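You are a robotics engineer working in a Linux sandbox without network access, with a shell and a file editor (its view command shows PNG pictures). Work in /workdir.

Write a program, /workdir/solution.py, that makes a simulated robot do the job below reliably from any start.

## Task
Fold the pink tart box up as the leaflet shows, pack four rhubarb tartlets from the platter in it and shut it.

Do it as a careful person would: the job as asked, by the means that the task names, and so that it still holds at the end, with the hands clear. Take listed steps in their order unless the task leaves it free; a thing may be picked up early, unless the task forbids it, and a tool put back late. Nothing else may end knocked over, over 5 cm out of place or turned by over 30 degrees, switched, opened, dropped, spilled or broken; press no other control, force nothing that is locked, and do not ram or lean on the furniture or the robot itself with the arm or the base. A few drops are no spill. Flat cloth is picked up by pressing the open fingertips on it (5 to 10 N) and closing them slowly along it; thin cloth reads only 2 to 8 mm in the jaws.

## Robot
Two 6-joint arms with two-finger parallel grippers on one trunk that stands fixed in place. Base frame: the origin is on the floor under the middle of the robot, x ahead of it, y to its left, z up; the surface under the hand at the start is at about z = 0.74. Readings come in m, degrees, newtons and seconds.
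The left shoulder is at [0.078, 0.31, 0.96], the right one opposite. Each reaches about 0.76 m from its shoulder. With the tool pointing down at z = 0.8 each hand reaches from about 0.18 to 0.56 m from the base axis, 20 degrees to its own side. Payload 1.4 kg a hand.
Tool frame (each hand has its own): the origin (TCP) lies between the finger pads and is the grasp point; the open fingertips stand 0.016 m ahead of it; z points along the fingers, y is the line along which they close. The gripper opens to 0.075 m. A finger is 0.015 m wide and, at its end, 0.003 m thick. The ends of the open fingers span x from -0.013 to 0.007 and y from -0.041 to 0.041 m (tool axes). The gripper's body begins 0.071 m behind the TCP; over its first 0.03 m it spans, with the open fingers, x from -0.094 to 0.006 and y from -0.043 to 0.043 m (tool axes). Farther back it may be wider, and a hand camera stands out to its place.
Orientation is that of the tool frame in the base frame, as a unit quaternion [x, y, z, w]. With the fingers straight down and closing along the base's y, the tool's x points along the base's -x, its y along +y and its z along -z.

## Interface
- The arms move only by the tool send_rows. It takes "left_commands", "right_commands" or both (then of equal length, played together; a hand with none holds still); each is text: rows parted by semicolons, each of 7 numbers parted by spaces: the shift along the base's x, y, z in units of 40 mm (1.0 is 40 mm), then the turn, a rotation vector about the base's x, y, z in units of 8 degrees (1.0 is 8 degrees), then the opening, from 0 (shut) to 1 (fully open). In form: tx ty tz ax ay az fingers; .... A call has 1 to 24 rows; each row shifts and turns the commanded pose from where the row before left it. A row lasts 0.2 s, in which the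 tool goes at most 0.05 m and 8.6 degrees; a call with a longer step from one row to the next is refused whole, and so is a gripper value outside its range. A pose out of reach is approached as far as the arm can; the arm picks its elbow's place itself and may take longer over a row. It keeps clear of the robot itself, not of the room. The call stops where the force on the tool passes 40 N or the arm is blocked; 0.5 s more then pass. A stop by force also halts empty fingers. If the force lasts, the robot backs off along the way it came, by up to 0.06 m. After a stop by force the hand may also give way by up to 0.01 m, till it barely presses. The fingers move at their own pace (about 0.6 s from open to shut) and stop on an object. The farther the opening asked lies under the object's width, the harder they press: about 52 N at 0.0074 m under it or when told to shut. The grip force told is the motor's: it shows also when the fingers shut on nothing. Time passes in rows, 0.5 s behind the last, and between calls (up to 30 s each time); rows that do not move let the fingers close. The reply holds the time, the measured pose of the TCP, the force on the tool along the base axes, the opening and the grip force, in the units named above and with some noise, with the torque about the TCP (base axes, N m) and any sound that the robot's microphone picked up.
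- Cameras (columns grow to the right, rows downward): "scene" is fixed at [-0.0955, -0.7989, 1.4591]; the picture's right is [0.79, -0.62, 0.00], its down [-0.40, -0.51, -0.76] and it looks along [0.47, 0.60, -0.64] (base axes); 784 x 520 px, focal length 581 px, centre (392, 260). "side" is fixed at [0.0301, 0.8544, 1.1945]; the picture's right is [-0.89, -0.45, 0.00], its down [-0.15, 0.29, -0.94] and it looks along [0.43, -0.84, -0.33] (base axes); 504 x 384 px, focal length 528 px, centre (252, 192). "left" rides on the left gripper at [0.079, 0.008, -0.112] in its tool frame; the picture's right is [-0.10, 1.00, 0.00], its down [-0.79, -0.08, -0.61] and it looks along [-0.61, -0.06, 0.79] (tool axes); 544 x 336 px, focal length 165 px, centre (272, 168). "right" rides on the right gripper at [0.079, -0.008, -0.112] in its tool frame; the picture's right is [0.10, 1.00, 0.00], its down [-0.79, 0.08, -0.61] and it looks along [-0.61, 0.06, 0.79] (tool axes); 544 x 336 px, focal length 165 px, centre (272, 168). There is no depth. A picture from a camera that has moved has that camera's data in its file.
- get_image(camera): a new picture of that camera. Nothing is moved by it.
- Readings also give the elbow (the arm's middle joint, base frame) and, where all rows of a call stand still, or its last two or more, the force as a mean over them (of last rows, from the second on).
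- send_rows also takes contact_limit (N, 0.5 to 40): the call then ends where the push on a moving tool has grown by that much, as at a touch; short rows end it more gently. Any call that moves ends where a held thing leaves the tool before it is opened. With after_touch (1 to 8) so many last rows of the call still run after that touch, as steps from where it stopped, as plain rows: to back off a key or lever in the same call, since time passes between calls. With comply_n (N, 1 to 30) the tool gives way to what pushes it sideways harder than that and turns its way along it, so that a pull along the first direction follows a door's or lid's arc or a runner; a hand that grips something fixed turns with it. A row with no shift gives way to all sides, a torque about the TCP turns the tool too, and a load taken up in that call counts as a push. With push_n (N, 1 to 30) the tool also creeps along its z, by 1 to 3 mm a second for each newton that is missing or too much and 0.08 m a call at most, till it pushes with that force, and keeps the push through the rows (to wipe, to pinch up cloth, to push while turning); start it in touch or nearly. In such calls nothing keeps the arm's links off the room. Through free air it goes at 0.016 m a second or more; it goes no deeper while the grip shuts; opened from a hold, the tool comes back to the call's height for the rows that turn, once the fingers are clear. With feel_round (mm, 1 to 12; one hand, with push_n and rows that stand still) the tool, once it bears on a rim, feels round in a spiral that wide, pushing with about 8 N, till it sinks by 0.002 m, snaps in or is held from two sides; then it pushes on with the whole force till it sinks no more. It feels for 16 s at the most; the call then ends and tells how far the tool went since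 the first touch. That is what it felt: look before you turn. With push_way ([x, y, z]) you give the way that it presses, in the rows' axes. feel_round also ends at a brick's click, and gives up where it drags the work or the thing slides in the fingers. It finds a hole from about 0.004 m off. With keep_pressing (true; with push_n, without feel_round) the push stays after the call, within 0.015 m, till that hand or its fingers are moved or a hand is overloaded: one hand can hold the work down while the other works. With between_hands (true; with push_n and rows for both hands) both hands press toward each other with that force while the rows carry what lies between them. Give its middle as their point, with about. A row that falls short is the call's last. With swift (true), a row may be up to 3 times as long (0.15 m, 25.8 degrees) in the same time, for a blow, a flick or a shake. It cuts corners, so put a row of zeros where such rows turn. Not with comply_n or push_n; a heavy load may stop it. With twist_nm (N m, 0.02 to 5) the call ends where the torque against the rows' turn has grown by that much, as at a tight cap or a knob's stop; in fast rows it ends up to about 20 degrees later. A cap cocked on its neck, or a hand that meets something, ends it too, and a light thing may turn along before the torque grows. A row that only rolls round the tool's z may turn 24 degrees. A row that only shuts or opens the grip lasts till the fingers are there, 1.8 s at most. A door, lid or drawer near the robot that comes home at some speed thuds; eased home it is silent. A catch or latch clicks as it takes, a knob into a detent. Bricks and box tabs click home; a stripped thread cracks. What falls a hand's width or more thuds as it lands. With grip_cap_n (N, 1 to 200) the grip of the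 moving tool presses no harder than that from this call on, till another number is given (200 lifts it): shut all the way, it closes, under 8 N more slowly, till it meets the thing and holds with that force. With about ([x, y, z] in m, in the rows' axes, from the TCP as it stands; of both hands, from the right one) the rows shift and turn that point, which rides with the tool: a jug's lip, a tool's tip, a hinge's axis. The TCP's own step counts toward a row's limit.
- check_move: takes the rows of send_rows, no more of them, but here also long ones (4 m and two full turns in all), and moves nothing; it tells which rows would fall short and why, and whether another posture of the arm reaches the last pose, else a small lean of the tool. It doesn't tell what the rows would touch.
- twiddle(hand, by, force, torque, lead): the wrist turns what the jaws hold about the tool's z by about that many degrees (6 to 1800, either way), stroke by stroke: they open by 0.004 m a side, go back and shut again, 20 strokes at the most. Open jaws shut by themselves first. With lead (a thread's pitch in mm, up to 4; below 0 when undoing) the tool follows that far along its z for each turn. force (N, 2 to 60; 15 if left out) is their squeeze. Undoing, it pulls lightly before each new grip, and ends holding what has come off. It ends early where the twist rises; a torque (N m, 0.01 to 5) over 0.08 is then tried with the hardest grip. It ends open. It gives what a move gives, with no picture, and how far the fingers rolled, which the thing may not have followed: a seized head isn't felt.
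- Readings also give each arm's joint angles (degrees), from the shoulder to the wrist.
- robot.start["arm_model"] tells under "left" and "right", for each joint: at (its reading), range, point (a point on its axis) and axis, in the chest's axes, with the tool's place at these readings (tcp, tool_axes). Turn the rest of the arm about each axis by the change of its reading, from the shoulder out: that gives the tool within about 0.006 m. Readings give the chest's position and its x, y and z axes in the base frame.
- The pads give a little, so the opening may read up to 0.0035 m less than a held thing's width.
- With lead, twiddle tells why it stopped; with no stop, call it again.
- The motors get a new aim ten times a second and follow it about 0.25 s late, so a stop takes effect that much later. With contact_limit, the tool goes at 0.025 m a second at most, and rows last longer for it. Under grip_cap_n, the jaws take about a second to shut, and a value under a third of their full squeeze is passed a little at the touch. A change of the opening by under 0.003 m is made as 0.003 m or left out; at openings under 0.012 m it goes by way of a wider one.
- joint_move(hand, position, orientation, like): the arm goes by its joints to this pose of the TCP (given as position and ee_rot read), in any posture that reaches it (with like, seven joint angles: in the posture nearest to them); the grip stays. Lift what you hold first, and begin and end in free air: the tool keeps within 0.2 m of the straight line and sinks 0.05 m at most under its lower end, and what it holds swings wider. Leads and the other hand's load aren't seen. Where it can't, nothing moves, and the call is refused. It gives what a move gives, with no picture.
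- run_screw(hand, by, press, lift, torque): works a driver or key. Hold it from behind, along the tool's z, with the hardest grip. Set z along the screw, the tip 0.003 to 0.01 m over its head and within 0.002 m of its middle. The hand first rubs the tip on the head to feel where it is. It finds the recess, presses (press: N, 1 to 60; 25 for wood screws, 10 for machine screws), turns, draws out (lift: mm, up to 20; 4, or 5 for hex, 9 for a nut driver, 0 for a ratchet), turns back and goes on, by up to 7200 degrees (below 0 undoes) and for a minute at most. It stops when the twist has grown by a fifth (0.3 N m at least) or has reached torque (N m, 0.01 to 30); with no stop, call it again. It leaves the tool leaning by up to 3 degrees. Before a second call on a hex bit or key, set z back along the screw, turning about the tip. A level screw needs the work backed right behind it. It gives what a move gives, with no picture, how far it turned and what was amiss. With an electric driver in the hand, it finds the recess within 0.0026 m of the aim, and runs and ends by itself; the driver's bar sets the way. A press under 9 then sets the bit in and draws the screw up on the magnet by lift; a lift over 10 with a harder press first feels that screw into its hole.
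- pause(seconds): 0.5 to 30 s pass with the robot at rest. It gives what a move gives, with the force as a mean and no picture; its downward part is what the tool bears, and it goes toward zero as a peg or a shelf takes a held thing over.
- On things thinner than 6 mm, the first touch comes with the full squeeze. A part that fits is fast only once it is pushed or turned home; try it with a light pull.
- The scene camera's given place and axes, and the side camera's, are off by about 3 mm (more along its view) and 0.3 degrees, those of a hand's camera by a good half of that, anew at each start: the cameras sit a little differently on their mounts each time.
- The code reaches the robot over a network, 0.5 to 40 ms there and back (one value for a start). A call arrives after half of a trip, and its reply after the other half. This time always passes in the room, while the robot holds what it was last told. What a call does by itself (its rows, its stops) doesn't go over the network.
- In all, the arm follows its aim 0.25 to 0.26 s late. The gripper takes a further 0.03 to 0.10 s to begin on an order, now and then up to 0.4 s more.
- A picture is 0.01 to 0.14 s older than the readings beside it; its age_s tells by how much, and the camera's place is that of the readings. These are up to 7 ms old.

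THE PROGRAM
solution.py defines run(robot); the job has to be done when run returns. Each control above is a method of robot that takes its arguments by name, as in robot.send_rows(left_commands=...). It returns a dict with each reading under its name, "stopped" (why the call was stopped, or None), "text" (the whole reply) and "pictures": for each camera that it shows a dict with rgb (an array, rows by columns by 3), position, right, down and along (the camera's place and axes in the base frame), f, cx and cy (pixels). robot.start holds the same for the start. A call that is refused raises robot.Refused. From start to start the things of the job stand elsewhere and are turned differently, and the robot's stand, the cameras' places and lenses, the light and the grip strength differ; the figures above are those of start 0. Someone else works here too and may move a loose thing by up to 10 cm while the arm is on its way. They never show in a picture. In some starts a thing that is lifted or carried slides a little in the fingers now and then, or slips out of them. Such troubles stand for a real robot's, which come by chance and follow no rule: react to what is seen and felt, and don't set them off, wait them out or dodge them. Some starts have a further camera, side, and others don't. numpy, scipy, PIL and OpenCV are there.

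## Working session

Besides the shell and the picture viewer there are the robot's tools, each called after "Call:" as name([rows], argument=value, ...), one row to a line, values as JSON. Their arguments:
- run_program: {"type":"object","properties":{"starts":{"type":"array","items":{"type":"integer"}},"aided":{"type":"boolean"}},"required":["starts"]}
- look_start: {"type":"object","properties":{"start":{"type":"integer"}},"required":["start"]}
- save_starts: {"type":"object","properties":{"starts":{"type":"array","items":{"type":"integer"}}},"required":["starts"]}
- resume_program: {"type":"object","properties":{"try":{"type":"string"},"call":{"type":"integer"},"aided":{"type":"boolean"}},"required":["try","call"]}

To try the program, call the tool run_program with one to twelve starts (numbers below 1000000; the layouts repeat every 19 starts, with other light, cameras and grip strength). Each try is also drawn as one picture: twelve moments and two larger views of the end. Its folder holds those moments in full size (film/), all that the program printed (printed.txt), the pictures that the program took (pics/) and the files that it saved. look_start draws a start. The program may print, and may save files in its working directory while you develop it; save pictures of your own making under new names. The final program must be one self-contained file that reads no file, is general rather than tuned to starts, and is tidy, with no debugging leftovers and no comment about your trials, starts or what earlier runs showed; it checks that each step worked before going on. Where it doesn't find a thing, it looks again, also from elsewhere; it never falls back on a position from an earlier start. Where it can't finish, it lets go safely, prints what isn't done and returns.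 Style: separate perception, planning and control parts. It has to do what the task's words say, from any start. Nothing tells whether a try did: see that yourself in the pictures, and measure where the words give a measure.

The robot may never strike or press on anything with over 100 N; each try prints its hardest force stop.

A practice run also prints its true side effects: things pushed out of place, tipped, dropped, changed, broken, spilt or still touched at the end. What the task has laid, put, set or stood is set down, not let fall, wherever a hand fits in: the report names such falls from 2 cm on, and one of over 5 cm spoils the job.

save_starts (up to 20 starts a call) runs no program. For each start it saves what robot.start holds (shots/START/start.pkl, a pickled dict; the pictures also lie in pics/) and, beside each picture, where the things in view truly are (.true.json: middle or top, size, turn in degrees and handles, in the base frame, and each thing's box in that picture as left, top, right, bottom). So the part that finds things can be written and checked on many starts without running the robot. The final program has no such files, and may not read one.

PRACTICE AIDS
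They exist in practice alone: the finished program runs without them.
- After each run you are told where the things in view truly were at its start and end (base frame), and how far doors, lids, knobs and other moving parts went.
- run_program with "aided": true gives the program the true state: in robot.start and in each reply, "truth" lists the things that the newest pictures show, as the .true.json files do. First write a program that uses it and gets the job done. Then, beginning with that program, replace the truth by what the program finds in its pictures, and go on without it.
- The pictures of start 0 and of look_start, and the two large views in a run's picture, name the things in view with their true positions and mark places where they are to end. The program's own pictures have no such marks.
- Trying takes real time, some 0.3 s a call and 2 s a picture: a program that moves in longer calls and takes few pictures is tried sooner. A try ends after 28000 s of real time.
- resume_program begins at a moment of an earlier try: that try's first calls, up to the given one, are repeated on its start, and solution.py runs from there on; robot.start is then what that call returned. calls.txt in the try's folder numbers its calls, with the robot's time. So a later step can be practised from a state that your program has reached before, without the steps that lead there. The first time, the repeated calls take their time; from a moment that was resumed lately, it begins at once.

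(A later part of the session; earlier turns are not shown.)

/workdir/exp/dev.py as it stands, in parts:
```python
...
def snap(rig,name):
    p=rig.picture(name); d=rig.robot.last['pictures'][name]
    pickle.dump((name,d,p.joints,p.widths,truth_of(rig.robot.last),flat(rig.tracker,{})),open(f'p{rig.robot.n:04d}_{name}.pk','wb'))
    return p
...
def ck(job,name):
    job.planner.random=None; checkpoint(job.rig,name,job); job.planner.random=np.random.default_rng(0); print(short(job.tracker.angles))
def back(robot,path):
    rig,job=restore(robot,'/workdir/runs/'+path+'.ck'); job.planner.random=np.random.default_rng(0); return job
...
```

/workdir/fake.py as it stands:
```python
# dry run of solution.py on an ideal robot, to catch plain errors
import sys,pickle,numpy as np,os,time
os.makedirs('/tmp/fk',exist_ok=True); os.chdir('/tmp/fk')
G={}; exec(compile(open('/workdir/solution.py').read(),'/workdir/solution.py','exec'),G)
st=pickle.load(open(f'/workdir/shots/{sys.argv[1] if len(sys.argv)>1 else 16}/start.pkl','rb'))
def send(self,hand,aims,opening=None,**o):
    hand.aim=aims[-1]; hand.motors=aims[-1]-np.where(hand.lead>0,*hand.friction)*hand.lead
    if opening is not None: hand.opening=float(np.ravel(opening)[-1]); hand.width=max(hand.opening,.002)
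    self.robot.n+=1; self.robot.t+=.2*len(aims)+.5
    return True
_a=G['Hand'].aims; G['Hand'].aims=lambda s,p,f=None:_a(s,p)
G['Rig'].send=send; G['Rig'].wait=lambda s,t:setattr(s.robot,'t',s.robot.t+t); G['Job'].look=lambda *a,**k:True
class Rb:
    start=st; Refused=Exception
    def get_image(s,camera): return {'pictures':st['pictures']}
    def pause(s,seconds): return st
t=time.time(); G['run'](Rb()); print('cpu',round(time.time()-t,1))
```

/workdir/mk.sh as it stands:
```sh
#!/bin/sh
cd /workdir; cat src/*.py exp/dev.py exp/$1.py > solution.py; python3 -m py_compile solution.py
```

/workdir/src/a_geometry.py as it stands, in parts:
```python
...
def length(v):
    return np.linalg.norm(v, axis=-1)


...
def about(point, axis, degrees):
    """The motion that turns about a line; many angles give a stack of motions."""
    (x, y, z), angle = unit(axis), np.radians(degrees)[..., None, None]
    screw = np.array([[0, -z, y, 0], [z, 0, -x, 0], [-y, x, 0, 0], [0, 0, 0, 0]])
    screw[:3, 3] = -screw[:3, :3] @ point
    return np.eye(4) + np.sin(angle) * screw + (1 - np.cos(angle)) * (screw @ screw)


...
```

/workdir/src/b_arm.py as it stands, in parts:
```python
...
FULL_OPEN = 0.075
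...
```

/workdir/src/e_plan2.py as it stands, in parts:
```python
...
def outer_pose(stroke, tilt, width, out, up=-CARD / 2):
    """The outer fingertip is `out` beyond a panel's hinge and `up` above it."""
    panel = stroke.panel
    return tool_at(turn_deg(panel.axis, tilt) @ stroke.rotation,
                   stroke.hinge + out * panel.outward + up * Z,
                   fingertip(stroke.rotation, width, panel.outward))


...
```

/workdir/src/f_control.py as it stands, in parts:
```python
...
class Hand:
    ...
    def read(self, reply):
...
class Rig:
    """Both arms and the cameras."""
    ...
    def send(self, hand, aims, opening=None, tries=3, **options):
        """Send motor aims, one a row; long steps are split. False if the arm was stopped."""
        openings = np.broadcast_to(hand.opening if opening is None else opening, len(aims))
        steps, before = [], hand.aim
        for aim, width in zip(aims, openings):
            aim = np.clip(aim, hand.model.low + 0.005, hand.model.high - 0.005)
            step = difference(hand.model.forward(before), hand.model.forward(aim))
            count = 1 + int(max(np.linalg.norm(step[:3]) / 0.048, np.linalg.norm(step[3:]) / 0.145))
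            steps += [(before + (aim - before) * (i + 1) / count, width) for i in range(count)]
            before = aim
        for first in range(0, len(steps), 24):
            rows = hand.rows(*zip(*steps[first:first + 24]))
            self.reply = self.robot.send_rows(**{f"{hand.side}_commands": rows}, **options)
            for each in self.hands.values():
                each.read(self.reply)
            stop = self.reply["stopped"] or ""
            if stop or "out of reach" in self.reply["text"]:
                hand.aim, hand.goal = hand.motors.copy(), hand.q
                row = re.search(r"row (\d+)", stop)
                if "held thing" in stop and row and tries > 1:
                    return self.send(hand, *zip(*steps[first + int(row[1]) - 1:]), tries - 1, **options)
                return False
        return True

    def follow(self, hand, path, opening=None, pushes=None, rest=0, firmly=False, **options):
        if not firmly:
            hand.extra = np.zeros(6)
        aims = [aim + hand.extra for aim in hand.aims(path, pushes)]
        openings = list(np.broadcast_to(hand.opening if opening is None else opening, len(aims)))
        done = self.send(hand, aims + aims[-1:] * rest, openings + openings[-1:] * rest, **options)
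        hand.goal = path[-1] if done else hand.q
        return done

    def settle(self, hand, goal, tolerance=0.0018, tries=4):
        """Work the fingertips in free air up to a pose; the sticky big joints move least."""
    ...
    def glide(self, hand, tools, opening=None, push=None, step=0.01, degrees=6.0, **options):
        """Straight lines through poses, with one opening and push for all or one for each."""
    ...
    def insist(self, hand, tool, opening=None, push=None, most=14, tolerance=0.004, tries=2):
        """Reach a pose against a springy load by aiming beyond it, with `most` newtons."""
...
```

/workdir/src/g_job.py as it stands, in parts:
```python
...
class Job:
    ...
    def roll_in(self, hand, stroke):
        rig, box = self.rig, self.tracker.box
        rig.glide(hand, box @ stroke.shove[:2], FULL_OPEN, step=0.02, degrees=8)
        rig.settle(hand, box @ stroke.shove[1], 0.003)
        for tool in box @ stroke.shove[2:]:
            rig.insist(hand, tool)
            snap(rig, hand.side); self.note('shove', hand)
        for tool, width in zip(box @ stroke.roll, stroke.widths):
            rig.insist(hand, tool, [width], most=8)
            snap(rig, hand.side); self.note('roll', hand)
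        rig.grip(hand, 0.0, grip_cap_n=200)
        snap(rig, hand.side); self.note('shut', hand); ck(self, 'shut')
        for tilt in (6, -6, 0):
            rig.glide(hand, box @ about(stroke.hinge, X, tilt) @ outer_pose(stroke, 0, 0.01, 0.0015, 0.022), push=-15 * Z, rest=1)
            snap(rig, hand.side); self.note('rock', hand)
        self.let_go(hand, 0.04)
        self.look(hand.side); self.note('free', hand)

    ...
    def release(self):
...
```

```bash
cd /workdir && python3 - <<'E'
s=open('src/g_job.py').read()
s=s.replace("""        for tilt in (6, -6, 0):
            rig.glide(hand, box @ about(stroke.hinge, X, tilt) @ outer_pose(stroke, 0, 0.01, 0.0015, 0.022), push=-15 * Z, rest=1)""","""        for tilt in (0, -6, 0):
            rig.glide(hand, box @ about(stroke.hinge, X, tilt) @ stroke.roll[-1], push=-15 * Z, rest=1)""")
open('src/g_job.py','w').write(s)
E
./mk.sh e21 && timeout 560 python3 fake.py 2>&1 | grep -v "shove\|roll \|lift " | tail -50
```

```text
192 planted 0,-307,-1 t-4.1 w75.0 F1,0,-1 g0 b
194 ploughed -2,-279,-3 t-10.2 w16.9 F1,0,-1 g0 b
197 free -3,-310,78 t-12.0 w75.0 F1,0,-1 g0 b
goal [ 0.4  -0.21] 8 12 s
201 clasped 87,0,26 t0.2 w2.0 F1,0,-1 g0 b
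202 carried 87,0,25 t0.1 w2.0 F1,0,-1 g0 b
207 held -1,155,25 t-23.2 w2.0 F0,0,0 g0 b
near back ear right 144 86 0.0
210 gripped -89,-117,22 t3.9 w2.0 F1,0,-1 g0 b
211 twisted -71,-66,24 t-3.5 w2.0 F1,0,-1 g0 b
213 free -65,-89,95 t-0.1 w30.0 F1,0,-1 g0 b
far back ear right 144 86 0.0
216 gripped 89,-129,23 t3.8 w2.0 F1,0,-1 g0 b
217 twisted 67,-61,24 t-3.2 w2.0 F1,0,-1 g0 b
219 free 56,-88,95 t-0.3 w30.0 F1,0,-1 g0 b
223 held -93,100,34 t9.1 w2.0 F0,0,0 g0 b
far front ear right 144 86 0.0
226 gripped 89,126,23 t-3.8 w2.0 F1,0,-1 g0 b
227 twisted 67,58,24 t3.1 w2.0 F1,0,-1 g0 b
229 free 56,85,95 t0.1 w30.0 F1,0,-1 g0 b
234 held 45,156,28 t-23.3 w2.0 F0,0,0 g0 b
near front ear right 144 86 0.2
237 gripped -88,115,21 t-3.9 w2.0 F1,0,-1 g0 b
238 twisted -71,63,23 t3.2 w2.0 F1,0,-1 g0 b
240 free -78,87,91 t-0.0 w30.0 F1,0,-1 g0 b
CHECKPOINT ears call 241 t 135.59999999999997
N=78 F=77 top=1 in=63 flap=90 NF=85 NB=85 FF=85 FB=85 NW=92 FW=90
245 held 0,-125,-4 t0.1 w2.0 F1,0,-1 g0 b
253 free -3,154,97 t-9.9 w30.0 F0,0,0 g0 b
CHECKPOINT lifted call 253 t 157.3
N=78 F=77 top=1 in=63 flap=90 NF=85 NB=85 FF=85 FB=85 NW=92 FW=90
274 shut 5,86,28 t-5.8 w2.0 F0,0,0 g0 b
CHECKPOINT shut call 274 t 168.8
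N=78 F=77 top=1 in=63 flap=90 NF=85 NB=85 FF=85 FB=85 NW=92 FW=90
276 rock 4,87,27 t-5.5 w2.0 F0,0,0 g0 b
278 rock 6,89,30 t-12.0 w2.0 F0,0,0 g0 b
280 rock 4,87,27 t-5.5 w2.0 F0,0,0 g0 b
281 free -14,93,96 t-5.7 w40.0 F0,0,0 g0 b
CHECKPOINT rolled call 283 t 175.8
N=78 F=77 top=1 in=63 flap=90 NF=85 NB=85 FF=85 FB=85 NW=92 FW=90
cpu 15.2
```

Call:
resume_program(try="runs/044_start16", call=188, aided=true)

```text
start 16: the program ran to its end; ended at 574 s after 138 calls; force stops 0; side effects: none; picture: runs/048_start16/film.png
truly, at the start (base frame, m): pink tart box middle [0.365, -0.046, 0.741], turned -169.0 degrees; rhubarb tartlet middle [0.386, 0.232, 0.76], turned -79.0 degrees; pink tart box inside top [0.365, -0.047, 0.743], turned -169.0 degrees; rhubarb tartlet middle [0.37, 0.319, 0.76], turned -42.0 degrees; rhubarb tartlet middle [0.294, 0.215, 0.76], turned -5.0 degrees; rhubarb tartlet middle [0.278, 0.302, 0.76], turned 32.0 degrees; pink tart box right front ear middle [0.233, 0.049, 0.741], turned to -0.0 degrees (shut 90.0, open 0.0); pink tart box front wall middle [0.343, 0.069, 0.741], turned to -0.0 degrees (shut 90.0, open 0.0); pink tart box wall top middle [0.338, 0.097, 0.741], turned to -0.0 degrees (shut 90.0, open 0.0); pink tart box inner wall middle [0.333, 0.124, 0.741], turned to 0.0 degrees (shut 90.0, open 0.0); pink tart box right side middle [0.255, -0.066, 0.741], turned to 0.0 degrees (shut 90.0, open 0.0); platter middle [0.332, 0.267, 0.744], turned 101.0 degrees; pink tart box left front ear middle [0.453, 0.09, 0.741], turned to -0.0 degrees (shut 90.0, open 0.0); pink tart box left side middle [0.474, -0.025, 0.741], turned to 0.0 degrees (shut 90.0, open 0.0); pink tart box right back ear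 middle [0.276, -0.18, 0.741], turned to 0.0 degrees (shut 90.0, open 0.0); pink tart box back wall middle [0.386, -0.161, 0.741], turned to -0.0 degrees (shut 90.0, open 0.0)
truly, at the end (base frame, m): pink tart box middle [0.417, -0.204, 0.742], turned -165.0 degrees; rhubarb tartlet middle [0.386, 0.232, 0.76], turned -79.0 degrees; pink tart box inside top [0.418, -0.206, 0.743], turned -165.0 degrees; rhubarb tartlet middle [0.37, 0.319, 0.76], turned -42.0 degrees; rhubarb tartlet middle [0.294, 0.215, 0.76], turned -5.0 degrees; rhubarb tartlet middle [0.278, 0.302, 0.76], turned 32.0 degrees; pink tart box inner wall middle [0.379, -0.062, 0.782], turned to 50.7 degrees (shut 90.0, open 0.0); pink tart box wall top middle [0.38, -0.066, 0.755], turned to 21.3 degrees (shut 90.0, open 0.0); pink tart box front wall middle [0.387, -0.092, 0.748], turned to 13.8 degrees (shut 90.0, open 0.0); pink tart box right front ear middle [0.331, -0.131, 0.773], turned to 80.6 degrees (shut 90.0, open 0.0); pink tart box left front ear middle [0.456, -0.098, 0.773], turned to 81.9 degrees (shut 90.0, open 0.0); pink tart box left side middle [0.507, -0.18, 0.766], turned to 75.5 degrees (shut 90.0, open 0.0); pink tart box left back ear middle [0.505, -0.277, 0.773], turned to 81.0 degrees (shut 90.0, open 0.0); pink tart box right side middle [0.328, -0.228, 0.766], turned to 76.6 degrees (shut 90.0, open 0.0); pink tart box right back ear middle [0.378, -0.31, 0.772], turned to 81.3 degrees (shut 90.0, open 0.0); pink tart box back wall middle [0.448, -0.317, 0.742], turned to -0.2 degrees (shut 90.0, open 0.0)
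truly, parts that move: pink tart box right front ear turns from 90 (shut) to 0 (open) degrees: -0 at the start, -1.3 to 140.6 on the way, 80.6 at the end; pink tart box front wall turns from 90 (shut) to 0 (open) degrees: -0 at the start, -1.4 to 79.6 on the way, 13.8 at the end; pink tart box wall top turns from 90 (shut) to 0 (open) degrees: -0 at the start, -0 to 48.2 on the way, 21.3 at the end; pink tart box inner wall turns from 90 (shut) to 0 (open) degrees: 0 at the start, 0 to 70.2 on the way, 50.7 at the end; pink tart box right side turns from 90 (shut) to 0 (open) degrees: 0 at the start, 0 to 91.5 on the way, 76.6 at the end; pink tart box left front ear turns from 90 (shut) to 0 (open) degrees: -0 at the start, -1.2 to 143 on the way, 81.9 at the end; pink tart box left side turns from 90 (shut) to 0 (open) degrees: 0 at the start, 0 to 89.6 on the way, 75.5 at the end; pink tart box right back ear turns from 90 (shut) to 0 (open) degrees: 0 at the start, -1.3 to 142.8 on the way, 81.3 at the end
0,0 FB=82 F=77
L0.3 L0.3 237 held -92,105,32 t8.5 w2.0 F-1,2,1 g59 b-1,0,-1 in=63 N=82
far front ear right 144 86 0.0
L0.2 241 gripped 89,129,25 t-4.5 w2.0 F4,0,0 g59 b0,-2,1 F=86
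243 twisted 65,56,27 t3.2 w2.0 F2,0,-2 g60 b1,-1,1 FF=143
L0.6 246 free 55,88,92 t0.1 w29.9 F0,0,-2 g0 b-1,-2,0 FF=82 F=77
L0.3 goal [ 0.4  -0.15] 16 5 s
252 clasped -93,4,23 t1.0 w2.0 F-3,0,1 g58 b-8,2,0 N=91
253 carried -86,0,23 t1.6 w2.0 F-1,-3,4 g59 b-1,-2,0
L0.7 L0.5 259 held 46,157,29 t-21.1 w2.3 F1,0,2 g58 b-2,-1,1 in=65 top=3 N=78
near front ear right 144 86 0.2
L0.6 263 gripped -90,118,20 t-4.0 w2.0 F-1,-1,0 g59 b-1,-1,1 N=86
265 twisted -71,63,24 t2.3 w2.0 F2,1,-2 g59 b-5,0,0 NF=141 in=67 bk=-2
L0.5 268 free -73,89,93 t0.4 w29.9 F1,-1,-1 g0 b-2,-1,0 NF=81 N=79 bk=-0
L0.5 CHECKPOINT ears call 270 t 522.1
N=79 F=77 top=2 in=63 flap=101 NF=81 NB=82 FF=82 FB=81 NW=91 FW=90
L0.6 275 held 1,-38,1 t-0.1 w0.0 F0,0,22 g45 b-1,-1,0 in=63
L0.3 281 lift -1,149,37 t-5.1 w2.0 F-2,2,-2 g59 b0,3,0 in=69 fr=12
282 lift -1,139,54 t2.2 w2.0 F-3,3,-4 g59 b0,3,0 in=56 fr=32
283 lift -2,132,62 t4.6 w2.0 F-3,5,-4 g59 b0,3,0 in=50 fr=42
L0.2 287 free 1,151,93 t-10.0 w29.9 F0,-1,-1 g0 b1,1,0 in=60 fr=19
CHECKPOINT lifted call 287 t 543.9
N=79 F=77 fr=19 top=2 in=60 flap=101 NF=81 NB=82 FF=82 FB=81 NW=91 FW=90
292 shove 0,108,34 t-44.6 w75.1 F-1,3,0 g0 b1,1,0
295 shove -2,96,43 t-43.7 w75.1 F-1,2,-3 g0 b1,1,0 fr=36
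   ! 296 stopped stopped in row 2 (left hand): the arm was blocked (hand on something outside); the commanded pose is now the m
297 shove -2,92,47 t-44.8 w75.1 F-1,0,-2 g0 b1,1,0 fr=43
300 shove -1,70,65 t-52.5 w75.1 F-1,4,0 g0 b1,-7,0 fr=74 NF=85 FF=85 N=77
303 roll 4,64,68 t-52.1 w56.0 F-2,2,0 g0 b4,-38,-1 in=63 fr=56 NF=81 FF=82 F=76
306 roll 1,71,49 t-33.6 w49.0 F-2,2,1 g0 b5,-46,-2 fr=39
308 roll 1,72,41 t-19.8 w40.0 F-2,2,1 g0 b5,-47,-2 fr=37
310 roll 0,78,30 t-8.3 w28.1 F-2,3,0 g0 b5,-47,-2
313 roll 1,88,27 t-5.0 w15.1 F-1,2,0 g0 b5,-46,-2 in=59 fr=33
315 shut 1,87,27 t-5.1 w4.6 F-2,2,2 g59 b7,-48,0 in=46 top=14
CHECKPOINT shut call 315 t 565.5
N=79 F=77 fr=19 top=2 in=60 flap=101 NF=81 NB=82 FF=82 FB=81 NW=91 FW=90
317 rock 0,95,12 t-3.7 w4.6 F2,-1,6 g59 b8,-47,0 top=31 fr=15
319 rock -6,108,-2 t-5.9 w4.6 F3,-4,8 g59 b3,-37,0 top=44 fr=0
321 rock -1,106,1 t-2.0 w4.6 F-3,2,3 g59 b7,-38,0 top=48
L0.3 323 free 0,145,93 t-4.9 w39.7 F0,0,-1 g0 b2,3,0 in=51 top=21 fr=14
L0.5 CHECKPOINT rolled call 326 t 573.6
N=77 F=76 fr=14 top=21 in=51 flap=101 NF=81 NB=81 FF=82 FB=81 NW=91 FW=90
```

```bash
cd /workdir && cat runs/048_start16/printed.txt | head -30; cat vp.py; ls runs/048_start16/*.pk
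```

```text
L0.5 194 planted 0,-307,2 t-3.7 w74.2 F0,-3,22 g0 b-1,-1,0
197 ploughed 1,-279,1 t-11.6 w16.5 F-1,1,23 g0 b-1,-1,0 flap=171
L0.4 201 free 3,-306,83 t-12.0 w74.5 F0,1,-1 g0 b-2,1,0 flap=101
goal [ 0.4  -0.24] 8 9 s
205 clasped 84,2,23 t-0.4 w2.0 F3,-2,0 g59 b-4,3,0 F=90
206 carried 86,0,22 t-2.0 w2.0 F-3,-2,3 g59 b-3,1,0 F=88
L0.3 L0.3 213 held -1,157,26 t-23.3 w2.0 F-4,2,1 g59 b1,-2,1 F=77
near back ear right 144 86 0.0
L0.5 217 gripped -91,-114,22 t4.0 w2.0 F-2,0,2 g59 b-3,0,0 in=65 N=86
219 twisted -70,-68,26 t-4.0 w2.0 F2,-1,0 g59 b0,0,1 NB=143
L0.6 222 free -64,-87,96 t-0.4 w30.2 F-2,1,-1 g0 b-1,-1,0 NB=82 N=78
far back ear right 144 86 0.0
L0.4 226 gripped 91,-124,22 t3.6 w2.0 F4,0,1 g59 b0,0,1 F=87
228 twisted 66,-57,26 t-2.8 w2.0 F2,0,0 g59 b0,0,1 FB=142
L0.7 231 free 56,-88,93 t-0.2 w29.9 F1,-1,-1 g0 b-1,0,0 FB=82 F=77
L0.3 L0.3 237 held -92,105,32 t8.5 w2.0 F-1,2,1 g59 b-1,0,-1 in=63 N=82
far front ear right 144 86 0.0
L0.2 241 gripped 89,129,25 t-4.5 w2.0 F4,0,0 g59 b0,-2,1 F=86
243 twisted 65,56,27 t3.2 w2.0 F2,0,-2 g60 b1,-1,1 FF=143
L0.6 246 free 55,88,92 t0.1 w29.9 F0,0,-2 g0 b-1,-2,0 FF=82 F=77
L0.3 goal [ 0.4  -0.15] 16 5 s
252 clasped -93,4,23 t1.0 w2.0 F-3,0,1 g58 b-8,2,0 N=91
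253 carried -86,0,23 t1.6 w2.0 F-1,-3,4 g59 b-1,-2,0
L0.7 L0.5 259 held 46,157,29 t-21.1 w2.3 F1,0,2 g58 b-2,-1,1 in=65 top=3 N=78
near front ear right 144 86 0.2
L0.6 263 gripped -90,118,20 t-4.0 w2.0 F-1,-1,0 g59 b-1,-1,1 N=86
265 twisted -71,63,24 t2.3 w2.0 F2,1,-2 g59 b-5,0,0 NF=141 in=67 bk=-2
L0.5 268 free -73,89,93 t0.4 w29.9 F1,-1,-1 g0 b-2,-1,0 NF=81 N=79 bk=-0
L0.5 CHECKPOINT ears call 270 t 522.1
N=79 F=77 top=2 in=63 flap=101 NF=81 NB=82 FF=82 FB=81 NW=91 FW=90
import sys,glob,re
from PIL import Image
d=sorted(glob.glob(f'/workdir/runs/{int(sys.argv[1].split("_")[0]):03d}_start'+(sys.argv[1].split("_")[1] if '_' in sys.argv[1] else '*')))[0]
fs=sorted(glob.glob(d+'/p0*.pk'))
if len(sys.argv)>2:
    want=set()
    for a in sys.argv[2:]:
        a=a.split('-'); want|=set(range(int(a[0]),int(a[-1])+1))
    fs=[f for f in fs if int(re.search(r'p(\d+)_',f.split('/')[-1]).group(1)) in want]
import pickle,numpy as np,cv2
ims=[]
for f in fs:
    name,dd=pickle.load(open(f,'rb'))[:2]; im=dd['rgb']
    if name in('left','right'): im=im[::-1,::-1]
    im=(255*(im/255)**0.75).astype('u1')
    sc=min(600/im.shape[1],380/im.shape[0]); im=cv2.resize(im,None,fx=sc,fy=sc,interpolation=cv2.INTER_CUBIC)
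    cv2.putText(im,f.split('/')[-1][1:-3],(5,18),0,.6,(255,255,0),2); ims.append(im)
cols=3 if len(ims)!=4 else 2; cols=min(cols,len(ims)); W=np.zeros((380*((len(ims)+cols-1)//cols),600*cols,3),'u1')
for k,i in enumerate(ims): W[k//cols*380:k//cols*380+i.shape[0],k%cols*600:k%cols*600+i.shape[1]]=i
Image.fromarray(W).save('/workdir/v/a.png')
runs/048_start16/p0190_right.pk
runs/048_start16/p0201_right.pk
runs/048_start16/p0208_right.pk
runs/048_start16/p0211_left.pk
runs/048_start16/p0215_right.pk
runs/048_start16/p0222_right.pk
runs/048_start16/p0224_right.pk
runs/048_start16/p0231_right.pk
runs/048_start16/p0233_left.pk
runs/048_start16/p0235_left.pk
runs/048_start16/p0239_right.pk
runs/048_start16/p0246_right.pk
runs/048_start16/p0248_left.pk
runs/048_start16/p0255_right.pk
runs/048_start16/p0257_left.pk
runs/048_start16/p0261_right.pk
runs/048_start16/p0268_right.pk
runs/048_start16/p0270_left.pk
runs/048_start16/p0272_right.pk
runs/048_start16/p0277_left.pk
runs/048_start16/p0287_left.pk
runs/048_start16/p0292_left.pk
runs/048_start16/p0295_left.pk
runs/048_start16/p0297_left.pk
runs/048_start16/p0300_left.pk
runs/048_start16/p0303_left.pk
runs/048_start16/p0306_left.pk
runs/048_start16/p0308_left.pk
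runs/048_start16/p0310_left.pk
runs/048_start16/p0313_left.pk
runs/048_start16/p0315_left.pk
runs/048_start16/p0317_left.pk
runs/048_start16/p0319_left.pk
runs/048_start16/p0321_left.pk
runs/048_start16/p0323_left.pk
runs/048_start16/p0326_right.pk
```

View /workdir/runs/048_start16/film.png

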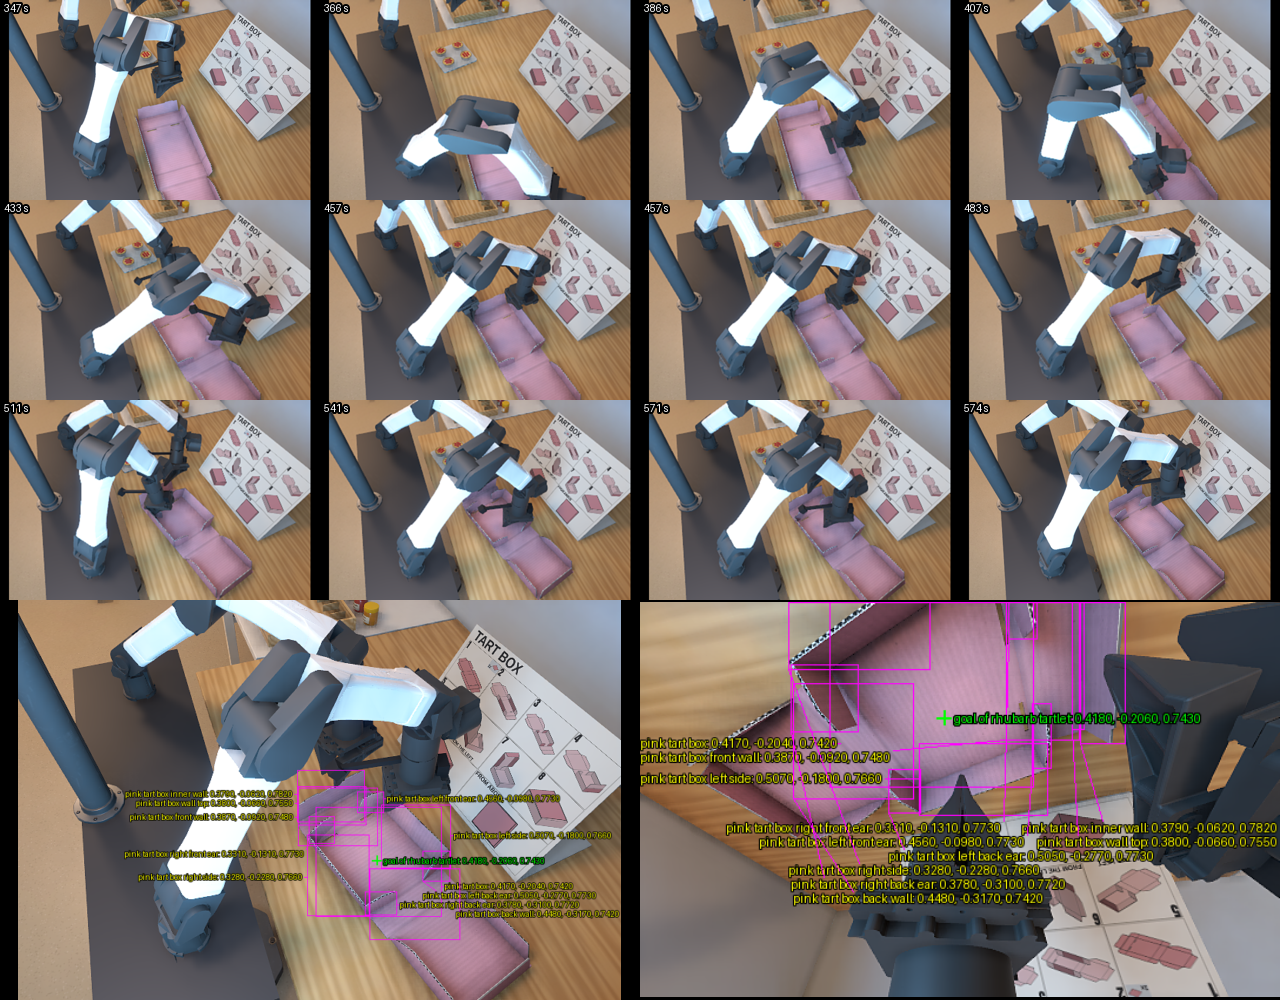

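```bash
cd /workdir && python3 vp.py 48 292-306 && sed -n '270,305p' runs/048_start16/calls.txt | cut -c1-260
```

```text
270 522.1 s get_image
271 524.5 s send_rows
272 524.6 s get_image
273 526.2 s send_rows
274 527.2 s send_rows
275 528.3 s send_rows
276 530.1 s send_rows
277 530.1 s get_image
278 531.5 s send_rows
279 532.7 s send_rows
280 534.0 s send_rows
281 534.7 s send_rows
282 535.7 s send_rows
283 536.6 s send_rows
284 540.7 s pause
285 542.2 s send_rows
286 543.9 s send_rows
287 544.0 s get_image
288 546.6 s send_rows
289 547.7 s send_rows
290 548.6 s send_rows
291 550.1 s send_rows
292 550.2 s get_image
293 551.1 s send_rows
294 551.9 s send_rows
295 551.9 s get_image
296 553.4 s send_rows
297 553.4 s get_image
298 554.6 s send_rows
299 555.5 s send_rows
300 555.5 s get_image
301 556.3 s send_rows
302 557.0 s send_rows
303 557.1 s get_image
304 558.9 s send_rows
305 559.7 s send_rows
```

View /workdir/v/a.png

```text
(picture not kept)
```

```bash
cd /workdir && cat > exp/e22.py <<'E'
def run(robot):
    job=back(robot,'048_start16/lifted'); rig=job.rig; st=job.stroke; hand=rig.hands['left']; box=job.tracker.box
    _s=Rig.send
    def send(self,*a,**k):
        r=_s(self,*a,**k); print('  pin',self.robot.n,self.reply['right_ft_force'],self.reply['right_position'])
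        if self.reply['stopped']: print(self.reply['text'][:700])
        return r
    Rig.send=send
    rig.glide(hand, box @ st.shove[:2], FULL_OPEN, step=0.02, degrees=8)
    rig.settle(hand, box @ st.shove[1], 0.003)
    for tool in box @ st.shove[2:]:
        rig.insist(hand, tool)
        snap(rig, hand.side); job.note('shove', hand)
E
./mk.sh e22
```

```text
(no output)
```

Call:
resume_program(try="runs/048_start16", call=287, aided=true)

```text
start 16: the program ran to its end; ended at 555 s after 13 calls; force stops 0; side effects: pie box is still touched; pie box front is still touched; picture: runs/049_start16/film.png
truly, at the start (base frame, m): pink tart box middle [0.365, -0.046, 0.741], turned -169.0 degrees; rhubarb tartlet middle [0.386, 0.232, 0.76], turned -79.0 degrees; pink tart box inside top [0.365, -0.047, 0.743], turned -169.0 degrees; rhubarb tartlet middle [0.37, 0.319, 0.76], turned -42.0 degrees; rhubarb tartlet middle [0.294, 0.215, 0.76], turned -5.0 degrees; rhubarb tartlet middle [0.278, 0.302, 0.76], turned 32.0 degrees; pink tart box right front ear middle [0.233, 0.049, 0.741], turned to -0.0 degrees (shut 90.0, open 0.0); pink tart box front wall middle [0.343, 0.069, 0.741], turned to -0.0 degrees (shut 90.0, open 0.0); pink tart box wall top middle [0.338, 0.097, 0.741], turned to -0.0 degrees (shut 90.0, open 0.0); pink tart box inner wall middle [0.333, 0.124, 0.741], turned to 0.0 degrees (shut 90.0, open 0.0); pink tart box right side middle [0.255, -0.066, 0.741], turned to 0.0 degrees (shut 90.0, open 0.0); platter middle [0.332, 0.267, 0.744], turned 101.0 degrees; pink tart box left front ear middle [0.453, 0.09, 0.741], turned to -0.0 degrees (shut 90.0, open 0.0); pink tart box left side middle [0.474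, -0.025, 0.741], turned to 0.0 degrees (shut 90.0, open 0.0); pink tart box right back ear middle [0.276, -0.18, 0.741], turned to 0.0 degrees (shut 90.0, open 0.0); pink tart box back wall middle [0.386, -0.161, 0.741], turned to -0.0 degrees (shut 90.0, open 0.0)
truly, at the end (base frame, m): pink tart box middle [0.398, -0.16, 0.744], turned -165.0 degrees; rhubarb tartlet middle [0.386, 0.232, 0.76], turned -79.0 degrees; pink tart box inside top [0.399, -0.162, 0.745], turned -165.0 degrees; rhubarb tartlet middle [0.37, 0.319, 0.76], turned -42.0 degrees; rhubarb tartlet middle [0.294, 0.215, 0.76], turned -5.0 degrees; rhubarb tartlet middle [0.278, 0.302, 0.76], turned 32.0 degrees; pink tart box inner wall middle [0.377, -0.085, 0.816], turned to 60.3 degrees (shut 90.0, open 0.0); pink tart box wall top middle [0.372, -0.066, 0.799], turned to 2.2 degrees (shut 90.0, open 0.0); pink tart box front wall middle [0.373, -0.069, 0.771], turned to 82.2 degrees (shut 90.0, open 0.0); pink tart box right front ear middle [0.313, -0.091, 0.776], turned to 87.4 degrees (shut 90.0, open 0.0); pink tart box left front ear middle [0.436, -0.057, 0.777], turned to 87.2 degrees (shut 90.0, open 0.0); pink tart box back wall middle [0.429, -0.273, 0.741], turned to 1.3 degrees (shut 90.0, open 0.0); pink tart box right back ear middle [0.36, -0.267, 0.772], turned to 81.8 degrees (shut 90.0, open 0.0); pink tart box left back ear middle [0.486, -0.232, 0.773], turned to 81.4 degrees (shut 90.0, open 0.0); pink tart box right side middle [0.309, -0.185, 0.768], turned to 77.0 degrees (shut 90.0, open 0.0); pink tart box left side middle [0.488, -0.136, 0.768], turned to 75.7 degrees (shut 90.0, open 0.0)
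truly, parts that move: pink tart box right front ear turns from 90 (shut) to 0 (open) degrees: -0 at the start, -1.3 to 140.6 on the way, 87.4 at the end; pink tart box front wall turns from 90 (shut) to 0 (open) degrees: -0 at the start, -1.4 to 82.2 on the way, 82.2 at the end; pink tart box wall top turns from 90 (shut) to 0 (open) degrees: -0 at the start, -0 to 3.9 on the way, 2.2 at the end; pink tart box inner wall turns from 90 (shut) to 0 (open) degrees: 0 at the start, 0 to 70.2 on the way, 60.3 at the end; pink tart box right side turns from 90 (shut) to 0 (open) degrees: 0 at the start, 0 to 91.5 on the way, 77 at the end; pink tart box left front ear turns from 90 (shut) to 0 (open) degrees: -0 at the start, -1.2 to 143 on the way, 87.2 at the end; pink tart box left side turns from 90 (shut) to 0 (open) degrees: 0 at the start, 0 to 89.6 on the way, 75.7 at the end; pink tart box right back ear turns from 90 (shut) to 0 (open) degrees: 0 at the start, -1.3 to 142.8 on the way, 81.8 at the end
  pin 288 [-1.0, -0.9, 21.8] [0.4054, -0.1964, 0.7585]
  pin 289 [-0.4, -0.8, 22.5] [0.4054, -0.1964, 0.7585]
  pin 290 [0.0, 0.6, 23.6] [0.4054, -0.1964, 0.7585]
  pin 291 [-1.0, 0.0, 21.2] [0.4054, -0.1964, 0.7585]
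292 shove 0,108,34 t-44.7 w75.1 F-3,2,1 g0 b1,1,0
  pin 293 [-0.2, -0.2, 21.7] [0.4054, -0.1964, 0.7585]
  pin 294 [-0.9, -1.0, 22.2] [0.4054, -0.1964, 0.7585]
295 shove -1,96,42 t-43.6 w75.1 F-1,2,-2 g0 b1,1,0 fr=34
  pin 296 [-0.1, -0.1, 21.9] [0.4054, -0.1964, 0.7585]
   ! 297 stopped stopped in row 1 (left hand): the arm was blocked (hand on something outside); the commanded pose is now the m
  pin 297 [0.9, -0.1, 6.8] [0.4062, -0.1958, 0.7593]
time_s: 553.6
left_position: [0.3558, -0.0813, 0.8242]
left_ee_rot: [-0.099, 0.894, -0.427, 0.088]
left_ft_force: [0.5, 1.7, -2.1]
left_ft_torque: [-0.05, 0.01, -0.04]
left_gripper_width: 0.0751
left_grasp_force: 0.3
left_joint angles: [39.6, 35.1, 0.0, 119.1, -21.1, 65.1, 63.1]
left_elbow: [0.193, 0.1901, 1.1761]
right_position: [0.4062, -0.1958, 0.7593]
right_ee_rot: [0.127, 0.992, -0.002, -0.025]
right_ft_force: [0.9, -0.1, 6.8]
right_ft_torque: [0.0, -0.02, 0.01]
right_gripper_width: 0.0
right_grasp_force: 45.1
right_joint angles: [13.2, 45.3, 0.0, 94.6, 42.9, 89.3, 27.7]
right_elbow: [0.2621, -0.2529, 1.146]
left joints allow a turn about the tool's z of: [180.0, -50.0]
chest position: 
298 shove -1,89,52 t-45.9 w75.1 F0,2,-2 g0 b1,1,0 fr=50
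  pin 299 [0.6, -2.0, 6.0] [0.4062, -0.196, 0.761]
300 shove -2,72,67 t-51.9 w75.1 F0,4,-1 g0 b1,0,0 fr=82 NF=87 FF=87 N=77
```

```bash
cd /workdir && python3 - <<'E'
s=open('src/f_control.py').read()
old=s[s.index("            stop = self.reply[\"stopped\"] or \"\""):s.index("    def follow(")]
new='''            stop = self.reply["stopped"] or ""
            if stop or "out of reach" in self.reply["text"]:
                hand.aim, hand.goal = hand.motors.copy(), hand.q
                other = self.other(hand)
                if stop:
                    kept, other.aim = other.aim, other.motors.copy()
                    if other.holding and tries:
                        self.send(other, [kept], tries=0)
                row = re.search(r"row (\\d+)", stop)
                harmless = "held thing" in stop or "blocked" in stop and length(hand.force) < 10
                if harmless and row and tries > 1:
                    return self.send(hand, *zip(*steps[first + int(row[1]) - 1:]), tries - 1, **options)
                return False
        return True

'''
s=s.replace(old,new); open('src/f_control.py','w').write(s)
E
cat > exp/e22.py <<'E'
def run(robot):
    job=back(robot,'048_start16/lifted'); rig=job.rig; st=job.stroke; hand=rig.hands['left']
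    job.roll_in(hand,st); job.release(); ck(job,'rolled')
E
./mk.sh e22 && python3 fake.py | tail -3
```

```text
CHECKPOINT rolled call 317 t 18.5
N=79 F=77 fr=19 top=2 in=60 flap=101 NF=81 NB=82 FF=82 FB=81 NW=91 FW=90
cpu 0.1
```

Call:
resume_program(try="runs/048_start16", call=287, aided=true)

```text
start 16: the program ran to its end; ended at 580 s after 46 calls; force stops 0; side effects: none; picture: runs/050_start16/film.png
truly, at the start (base frame, m): pink tart box middle [0.365, -0.046, 0.741], turned -169.0 degrees; rhubarb tartlet middle [0.386, 0.232, 0.76], turned -79.0 degrees; pink tart box inside top [0.365, -0.047, 0.743], turned -169.0 degrees; rhubarb tartlet middle [0.37, 0.319, 0.76], turned -42.0 degrees; rhubarb tartlet middle [0.294, 0.215, 0.76], turned -5.0 degrees; rhubarb tartlet middle [0.278, 0.302, 0.76], turned 32.0 degrees; pink tart box right front ear middle [0.233, 0.049, 0.741], turned to -0.0 degrees (shut 90.0, open 0.0); pink tart box front wall middle [0.343, 0.069, 0.741], turned to -0.0 degrees (shut 90.0, open 0.0); pink tart box wall top middle [0.338, 0.097, 0.741], turned to -0.0 degrees (shut 90.0, open 0.0); pink tart box inner wall middle [0.333, 0.124, 0.741], turned to 0.0 degrees (shut 90.0, open 0.0); pink tart box right side middle [0.255, -0.066, 0.741], turned to 0.0 degrees (shut 90.0, open 0.0); platter middle [0.332, 0.267, 0.744], turned 101.0 degrees; pink tart box left front ear middle [0.453, 0.09, 0.741], turned to -0.0 degrees (shut 90.0, open 0.0); pink tart box left side middle [0.474, -0.025, 0.741], turned to 0.0 degrees (shut 90.0, open 0.0); pink tart box right back ear middle [0.276, -0.18, 0.741], turned to 0.0 degrees (shut 90.0, open 0.0); pink tart box back wall middle [0.386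, -0.161, 0.741], turned to -0.0 degrees (shut 90.0, open 0.0)
truly, at the end (base frame, m): pink tart box middle [0.399, -0.161, 0.742], turned -165.0 degrees; rhubarb tartlet middle [0.386, 0.232, 0.76], turned -79.0 degrees; pink tart box inside top [0.399, -0.163, 0.743], turned -165.0 degrees; rhubarb tartlet middle [0.37, 0.319, 0.76], turned -42.0 degrees; rhubarb tartlet middle [0.294, 0.215, 0.76], turned -5.0 degrees; rhubarb tartlet middle [0.278, 0.302, 0.76], turned 32.0 degrees; pink tart box inner wall middle [0.368, -0.05, 0.808], turned to 63.6 degrees (shut 90.0, open 0.0); pink tart box wall top middle [0.366, -0.041, 0.784], turned to 2.6 degrees (shut 90.0, open 0.0); pink tart box front wall middle [0.37, -0.058, 0.761], turned to 51.8 degrees (shut 90.0, open 0.0); pink tart box right back ear middle [0.361, -0.267, 0.771], turned to 81.7 degrees (shut 90.0, open 0.0); pink tart box left back ear middle [0.486, -0.233, 0.772], turned to 81.3 degrees (shut 90.0, open 0.0); pink tart box right front ear middle [0.313, -0.088, 0.772], turned to 80.9 degrees (shut 90.0, open 0.0); pink tart box left front ear middle [0.436, -0.055, 0.772], turned to 82.1 degrees (shut 90.0, open 0.0); pink tart box right side middle [0.31, -0.185, 0.766], turned to 78.7 degrees (shut 90.0, open 0.0); pink tart box left side middle [0.487, -0.137, 0.766], turned to 77.1 degrees (shut 90.0, open 0.0); pink tart box back wall middle [0.429, -0.274, 0.742], turned to 0.0 degrees (shut 90.0, open 0.0)
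truly, parts that move: pink tart box right front ear turns from 90 (shut) to 0 (open) degrees: -0 at the start, -0 to 106.5 on the way, 80.9 at the end; pink tart box front wall turns from 90 (shut) to 0 (open) degrees: -0 at the start, -0 to 93.7 on the way, 51.8 at the end; pink tart box wall top turns from 90 (shut) to 0 (open) degrees: -0 at the start, -0 to 8 on the way, 2.6 at the end; pink tart box inner wall turns from 90 (shut) to 0 (open) degrees: 0 at the start, 0 to 94.4 on the way, 63.6 at the end; pink tart box right side turns from 90 (shut) to 0 (open) degrees: 0 at the start, 0 to 79.3 on the way, 78.7 at the end; pink tart box left front ear turns from 90 (shut) to 0 (open) degrees: -0 at the start, -0 to 104.7 on the way, 82.1 at the end; pink tart box left side turns from 90 (shut) to 0 (open) degrees: 0 at the start, 0 to 79.7 on the way, 77.1 at the end; pink tart box right back ear turns from 90 (shut) to 0 (open) degrees: 0 at the start, 0 to 81.8 on the way, 81.7 at the end
292 shove 0,108,35 t-44.5 w75.1 F-2,3,1 g0 b1,1,0 fr=20
295 shove -1,97,42 t-43.6 w75.1 F0,2,-3 g0 b1,1,0 fr=34
   ! 296 stopped stopped in row 2 (left hand): the arm was blocked (hand on something outside); the commanded pose is now the m
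   ! 298 stopped stopped in row 2 (left hand): the arm was blocked (hand on something outside); the commanded pose is now the m
   ! 300 stopped stopped in row 2 (left hand): the arm was blocked (hand on something outside); the commanded pose is now the m
302 shove -2,92,47 t-44.9 w75.1 F0,1,-2 g0 b1,1,0 fr=43
305 shove -2,74,62 t-51.5 w75.1 F-1,2,-1 g0 b1,1,0 fr=79 NF=86 FF=86 N=77
308 roll 0,71,64 t-50.9 w56.0 F-4,7,3 g1 b1,1,0 fr=94 NF=106 FF=105
311 roll 2,71,54 t-33.6 w49.6 F-3,6,4 g1 b1,1,0 in=72 fr=91 NF=91 FF=93
314 roll 2,72,49 t-19.5 w39.7 F-2,6,6 g0 b1,1,0 in=84 top=5
317 roll 2,76,49 t-9.8 w28.4 F-3,7,12 g3 b1,1,0 in=90 N=79 F=79
320 roll 2,81,50 t-7.4 w16.2 F-2,6,15 g10 b1,0,0 in=94
322 shut 2,83,52 t-7.1 w0.0 F0,4,15 g44 b1,-1,0 in=85 NF=99 FF=100
CHECKPOINT shut call 322 t 572.0
N=79 F=77 fr=19 top=2 in=60 flap=101 NF=81 NB=82 FF=82 FB=81 NW=91 FW=90
324 rock 1,85,50 t-6.8 w0.0 F1,0,22 g43 b1,-1,0 top=7
326 rock 0,85,50 t-12.2 w0.0 F0,2,23 g44 b1,-1,0
328 rock 1,83,52 t-8.6 w0.0 F-3,3,21 g43 b1,-1,0
L0.3 330 free 5,93,95 t-6.3 w40.0 F0,0,-2 g0 b1,1,0 in=64 top=3 fr=52 F=77 FF=82 NF=81
L0.5 CHECKPOINT rolled call 333 t 579.8
N=79 F=77 fr=52 top=3 in=64 flap=101 NF=81 NB=82 FF=82 FB=81 NW=91 FW=90
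```

```bash
cd /workdir && python3 vp.py 50 305-322
```

```text
(no output)
```

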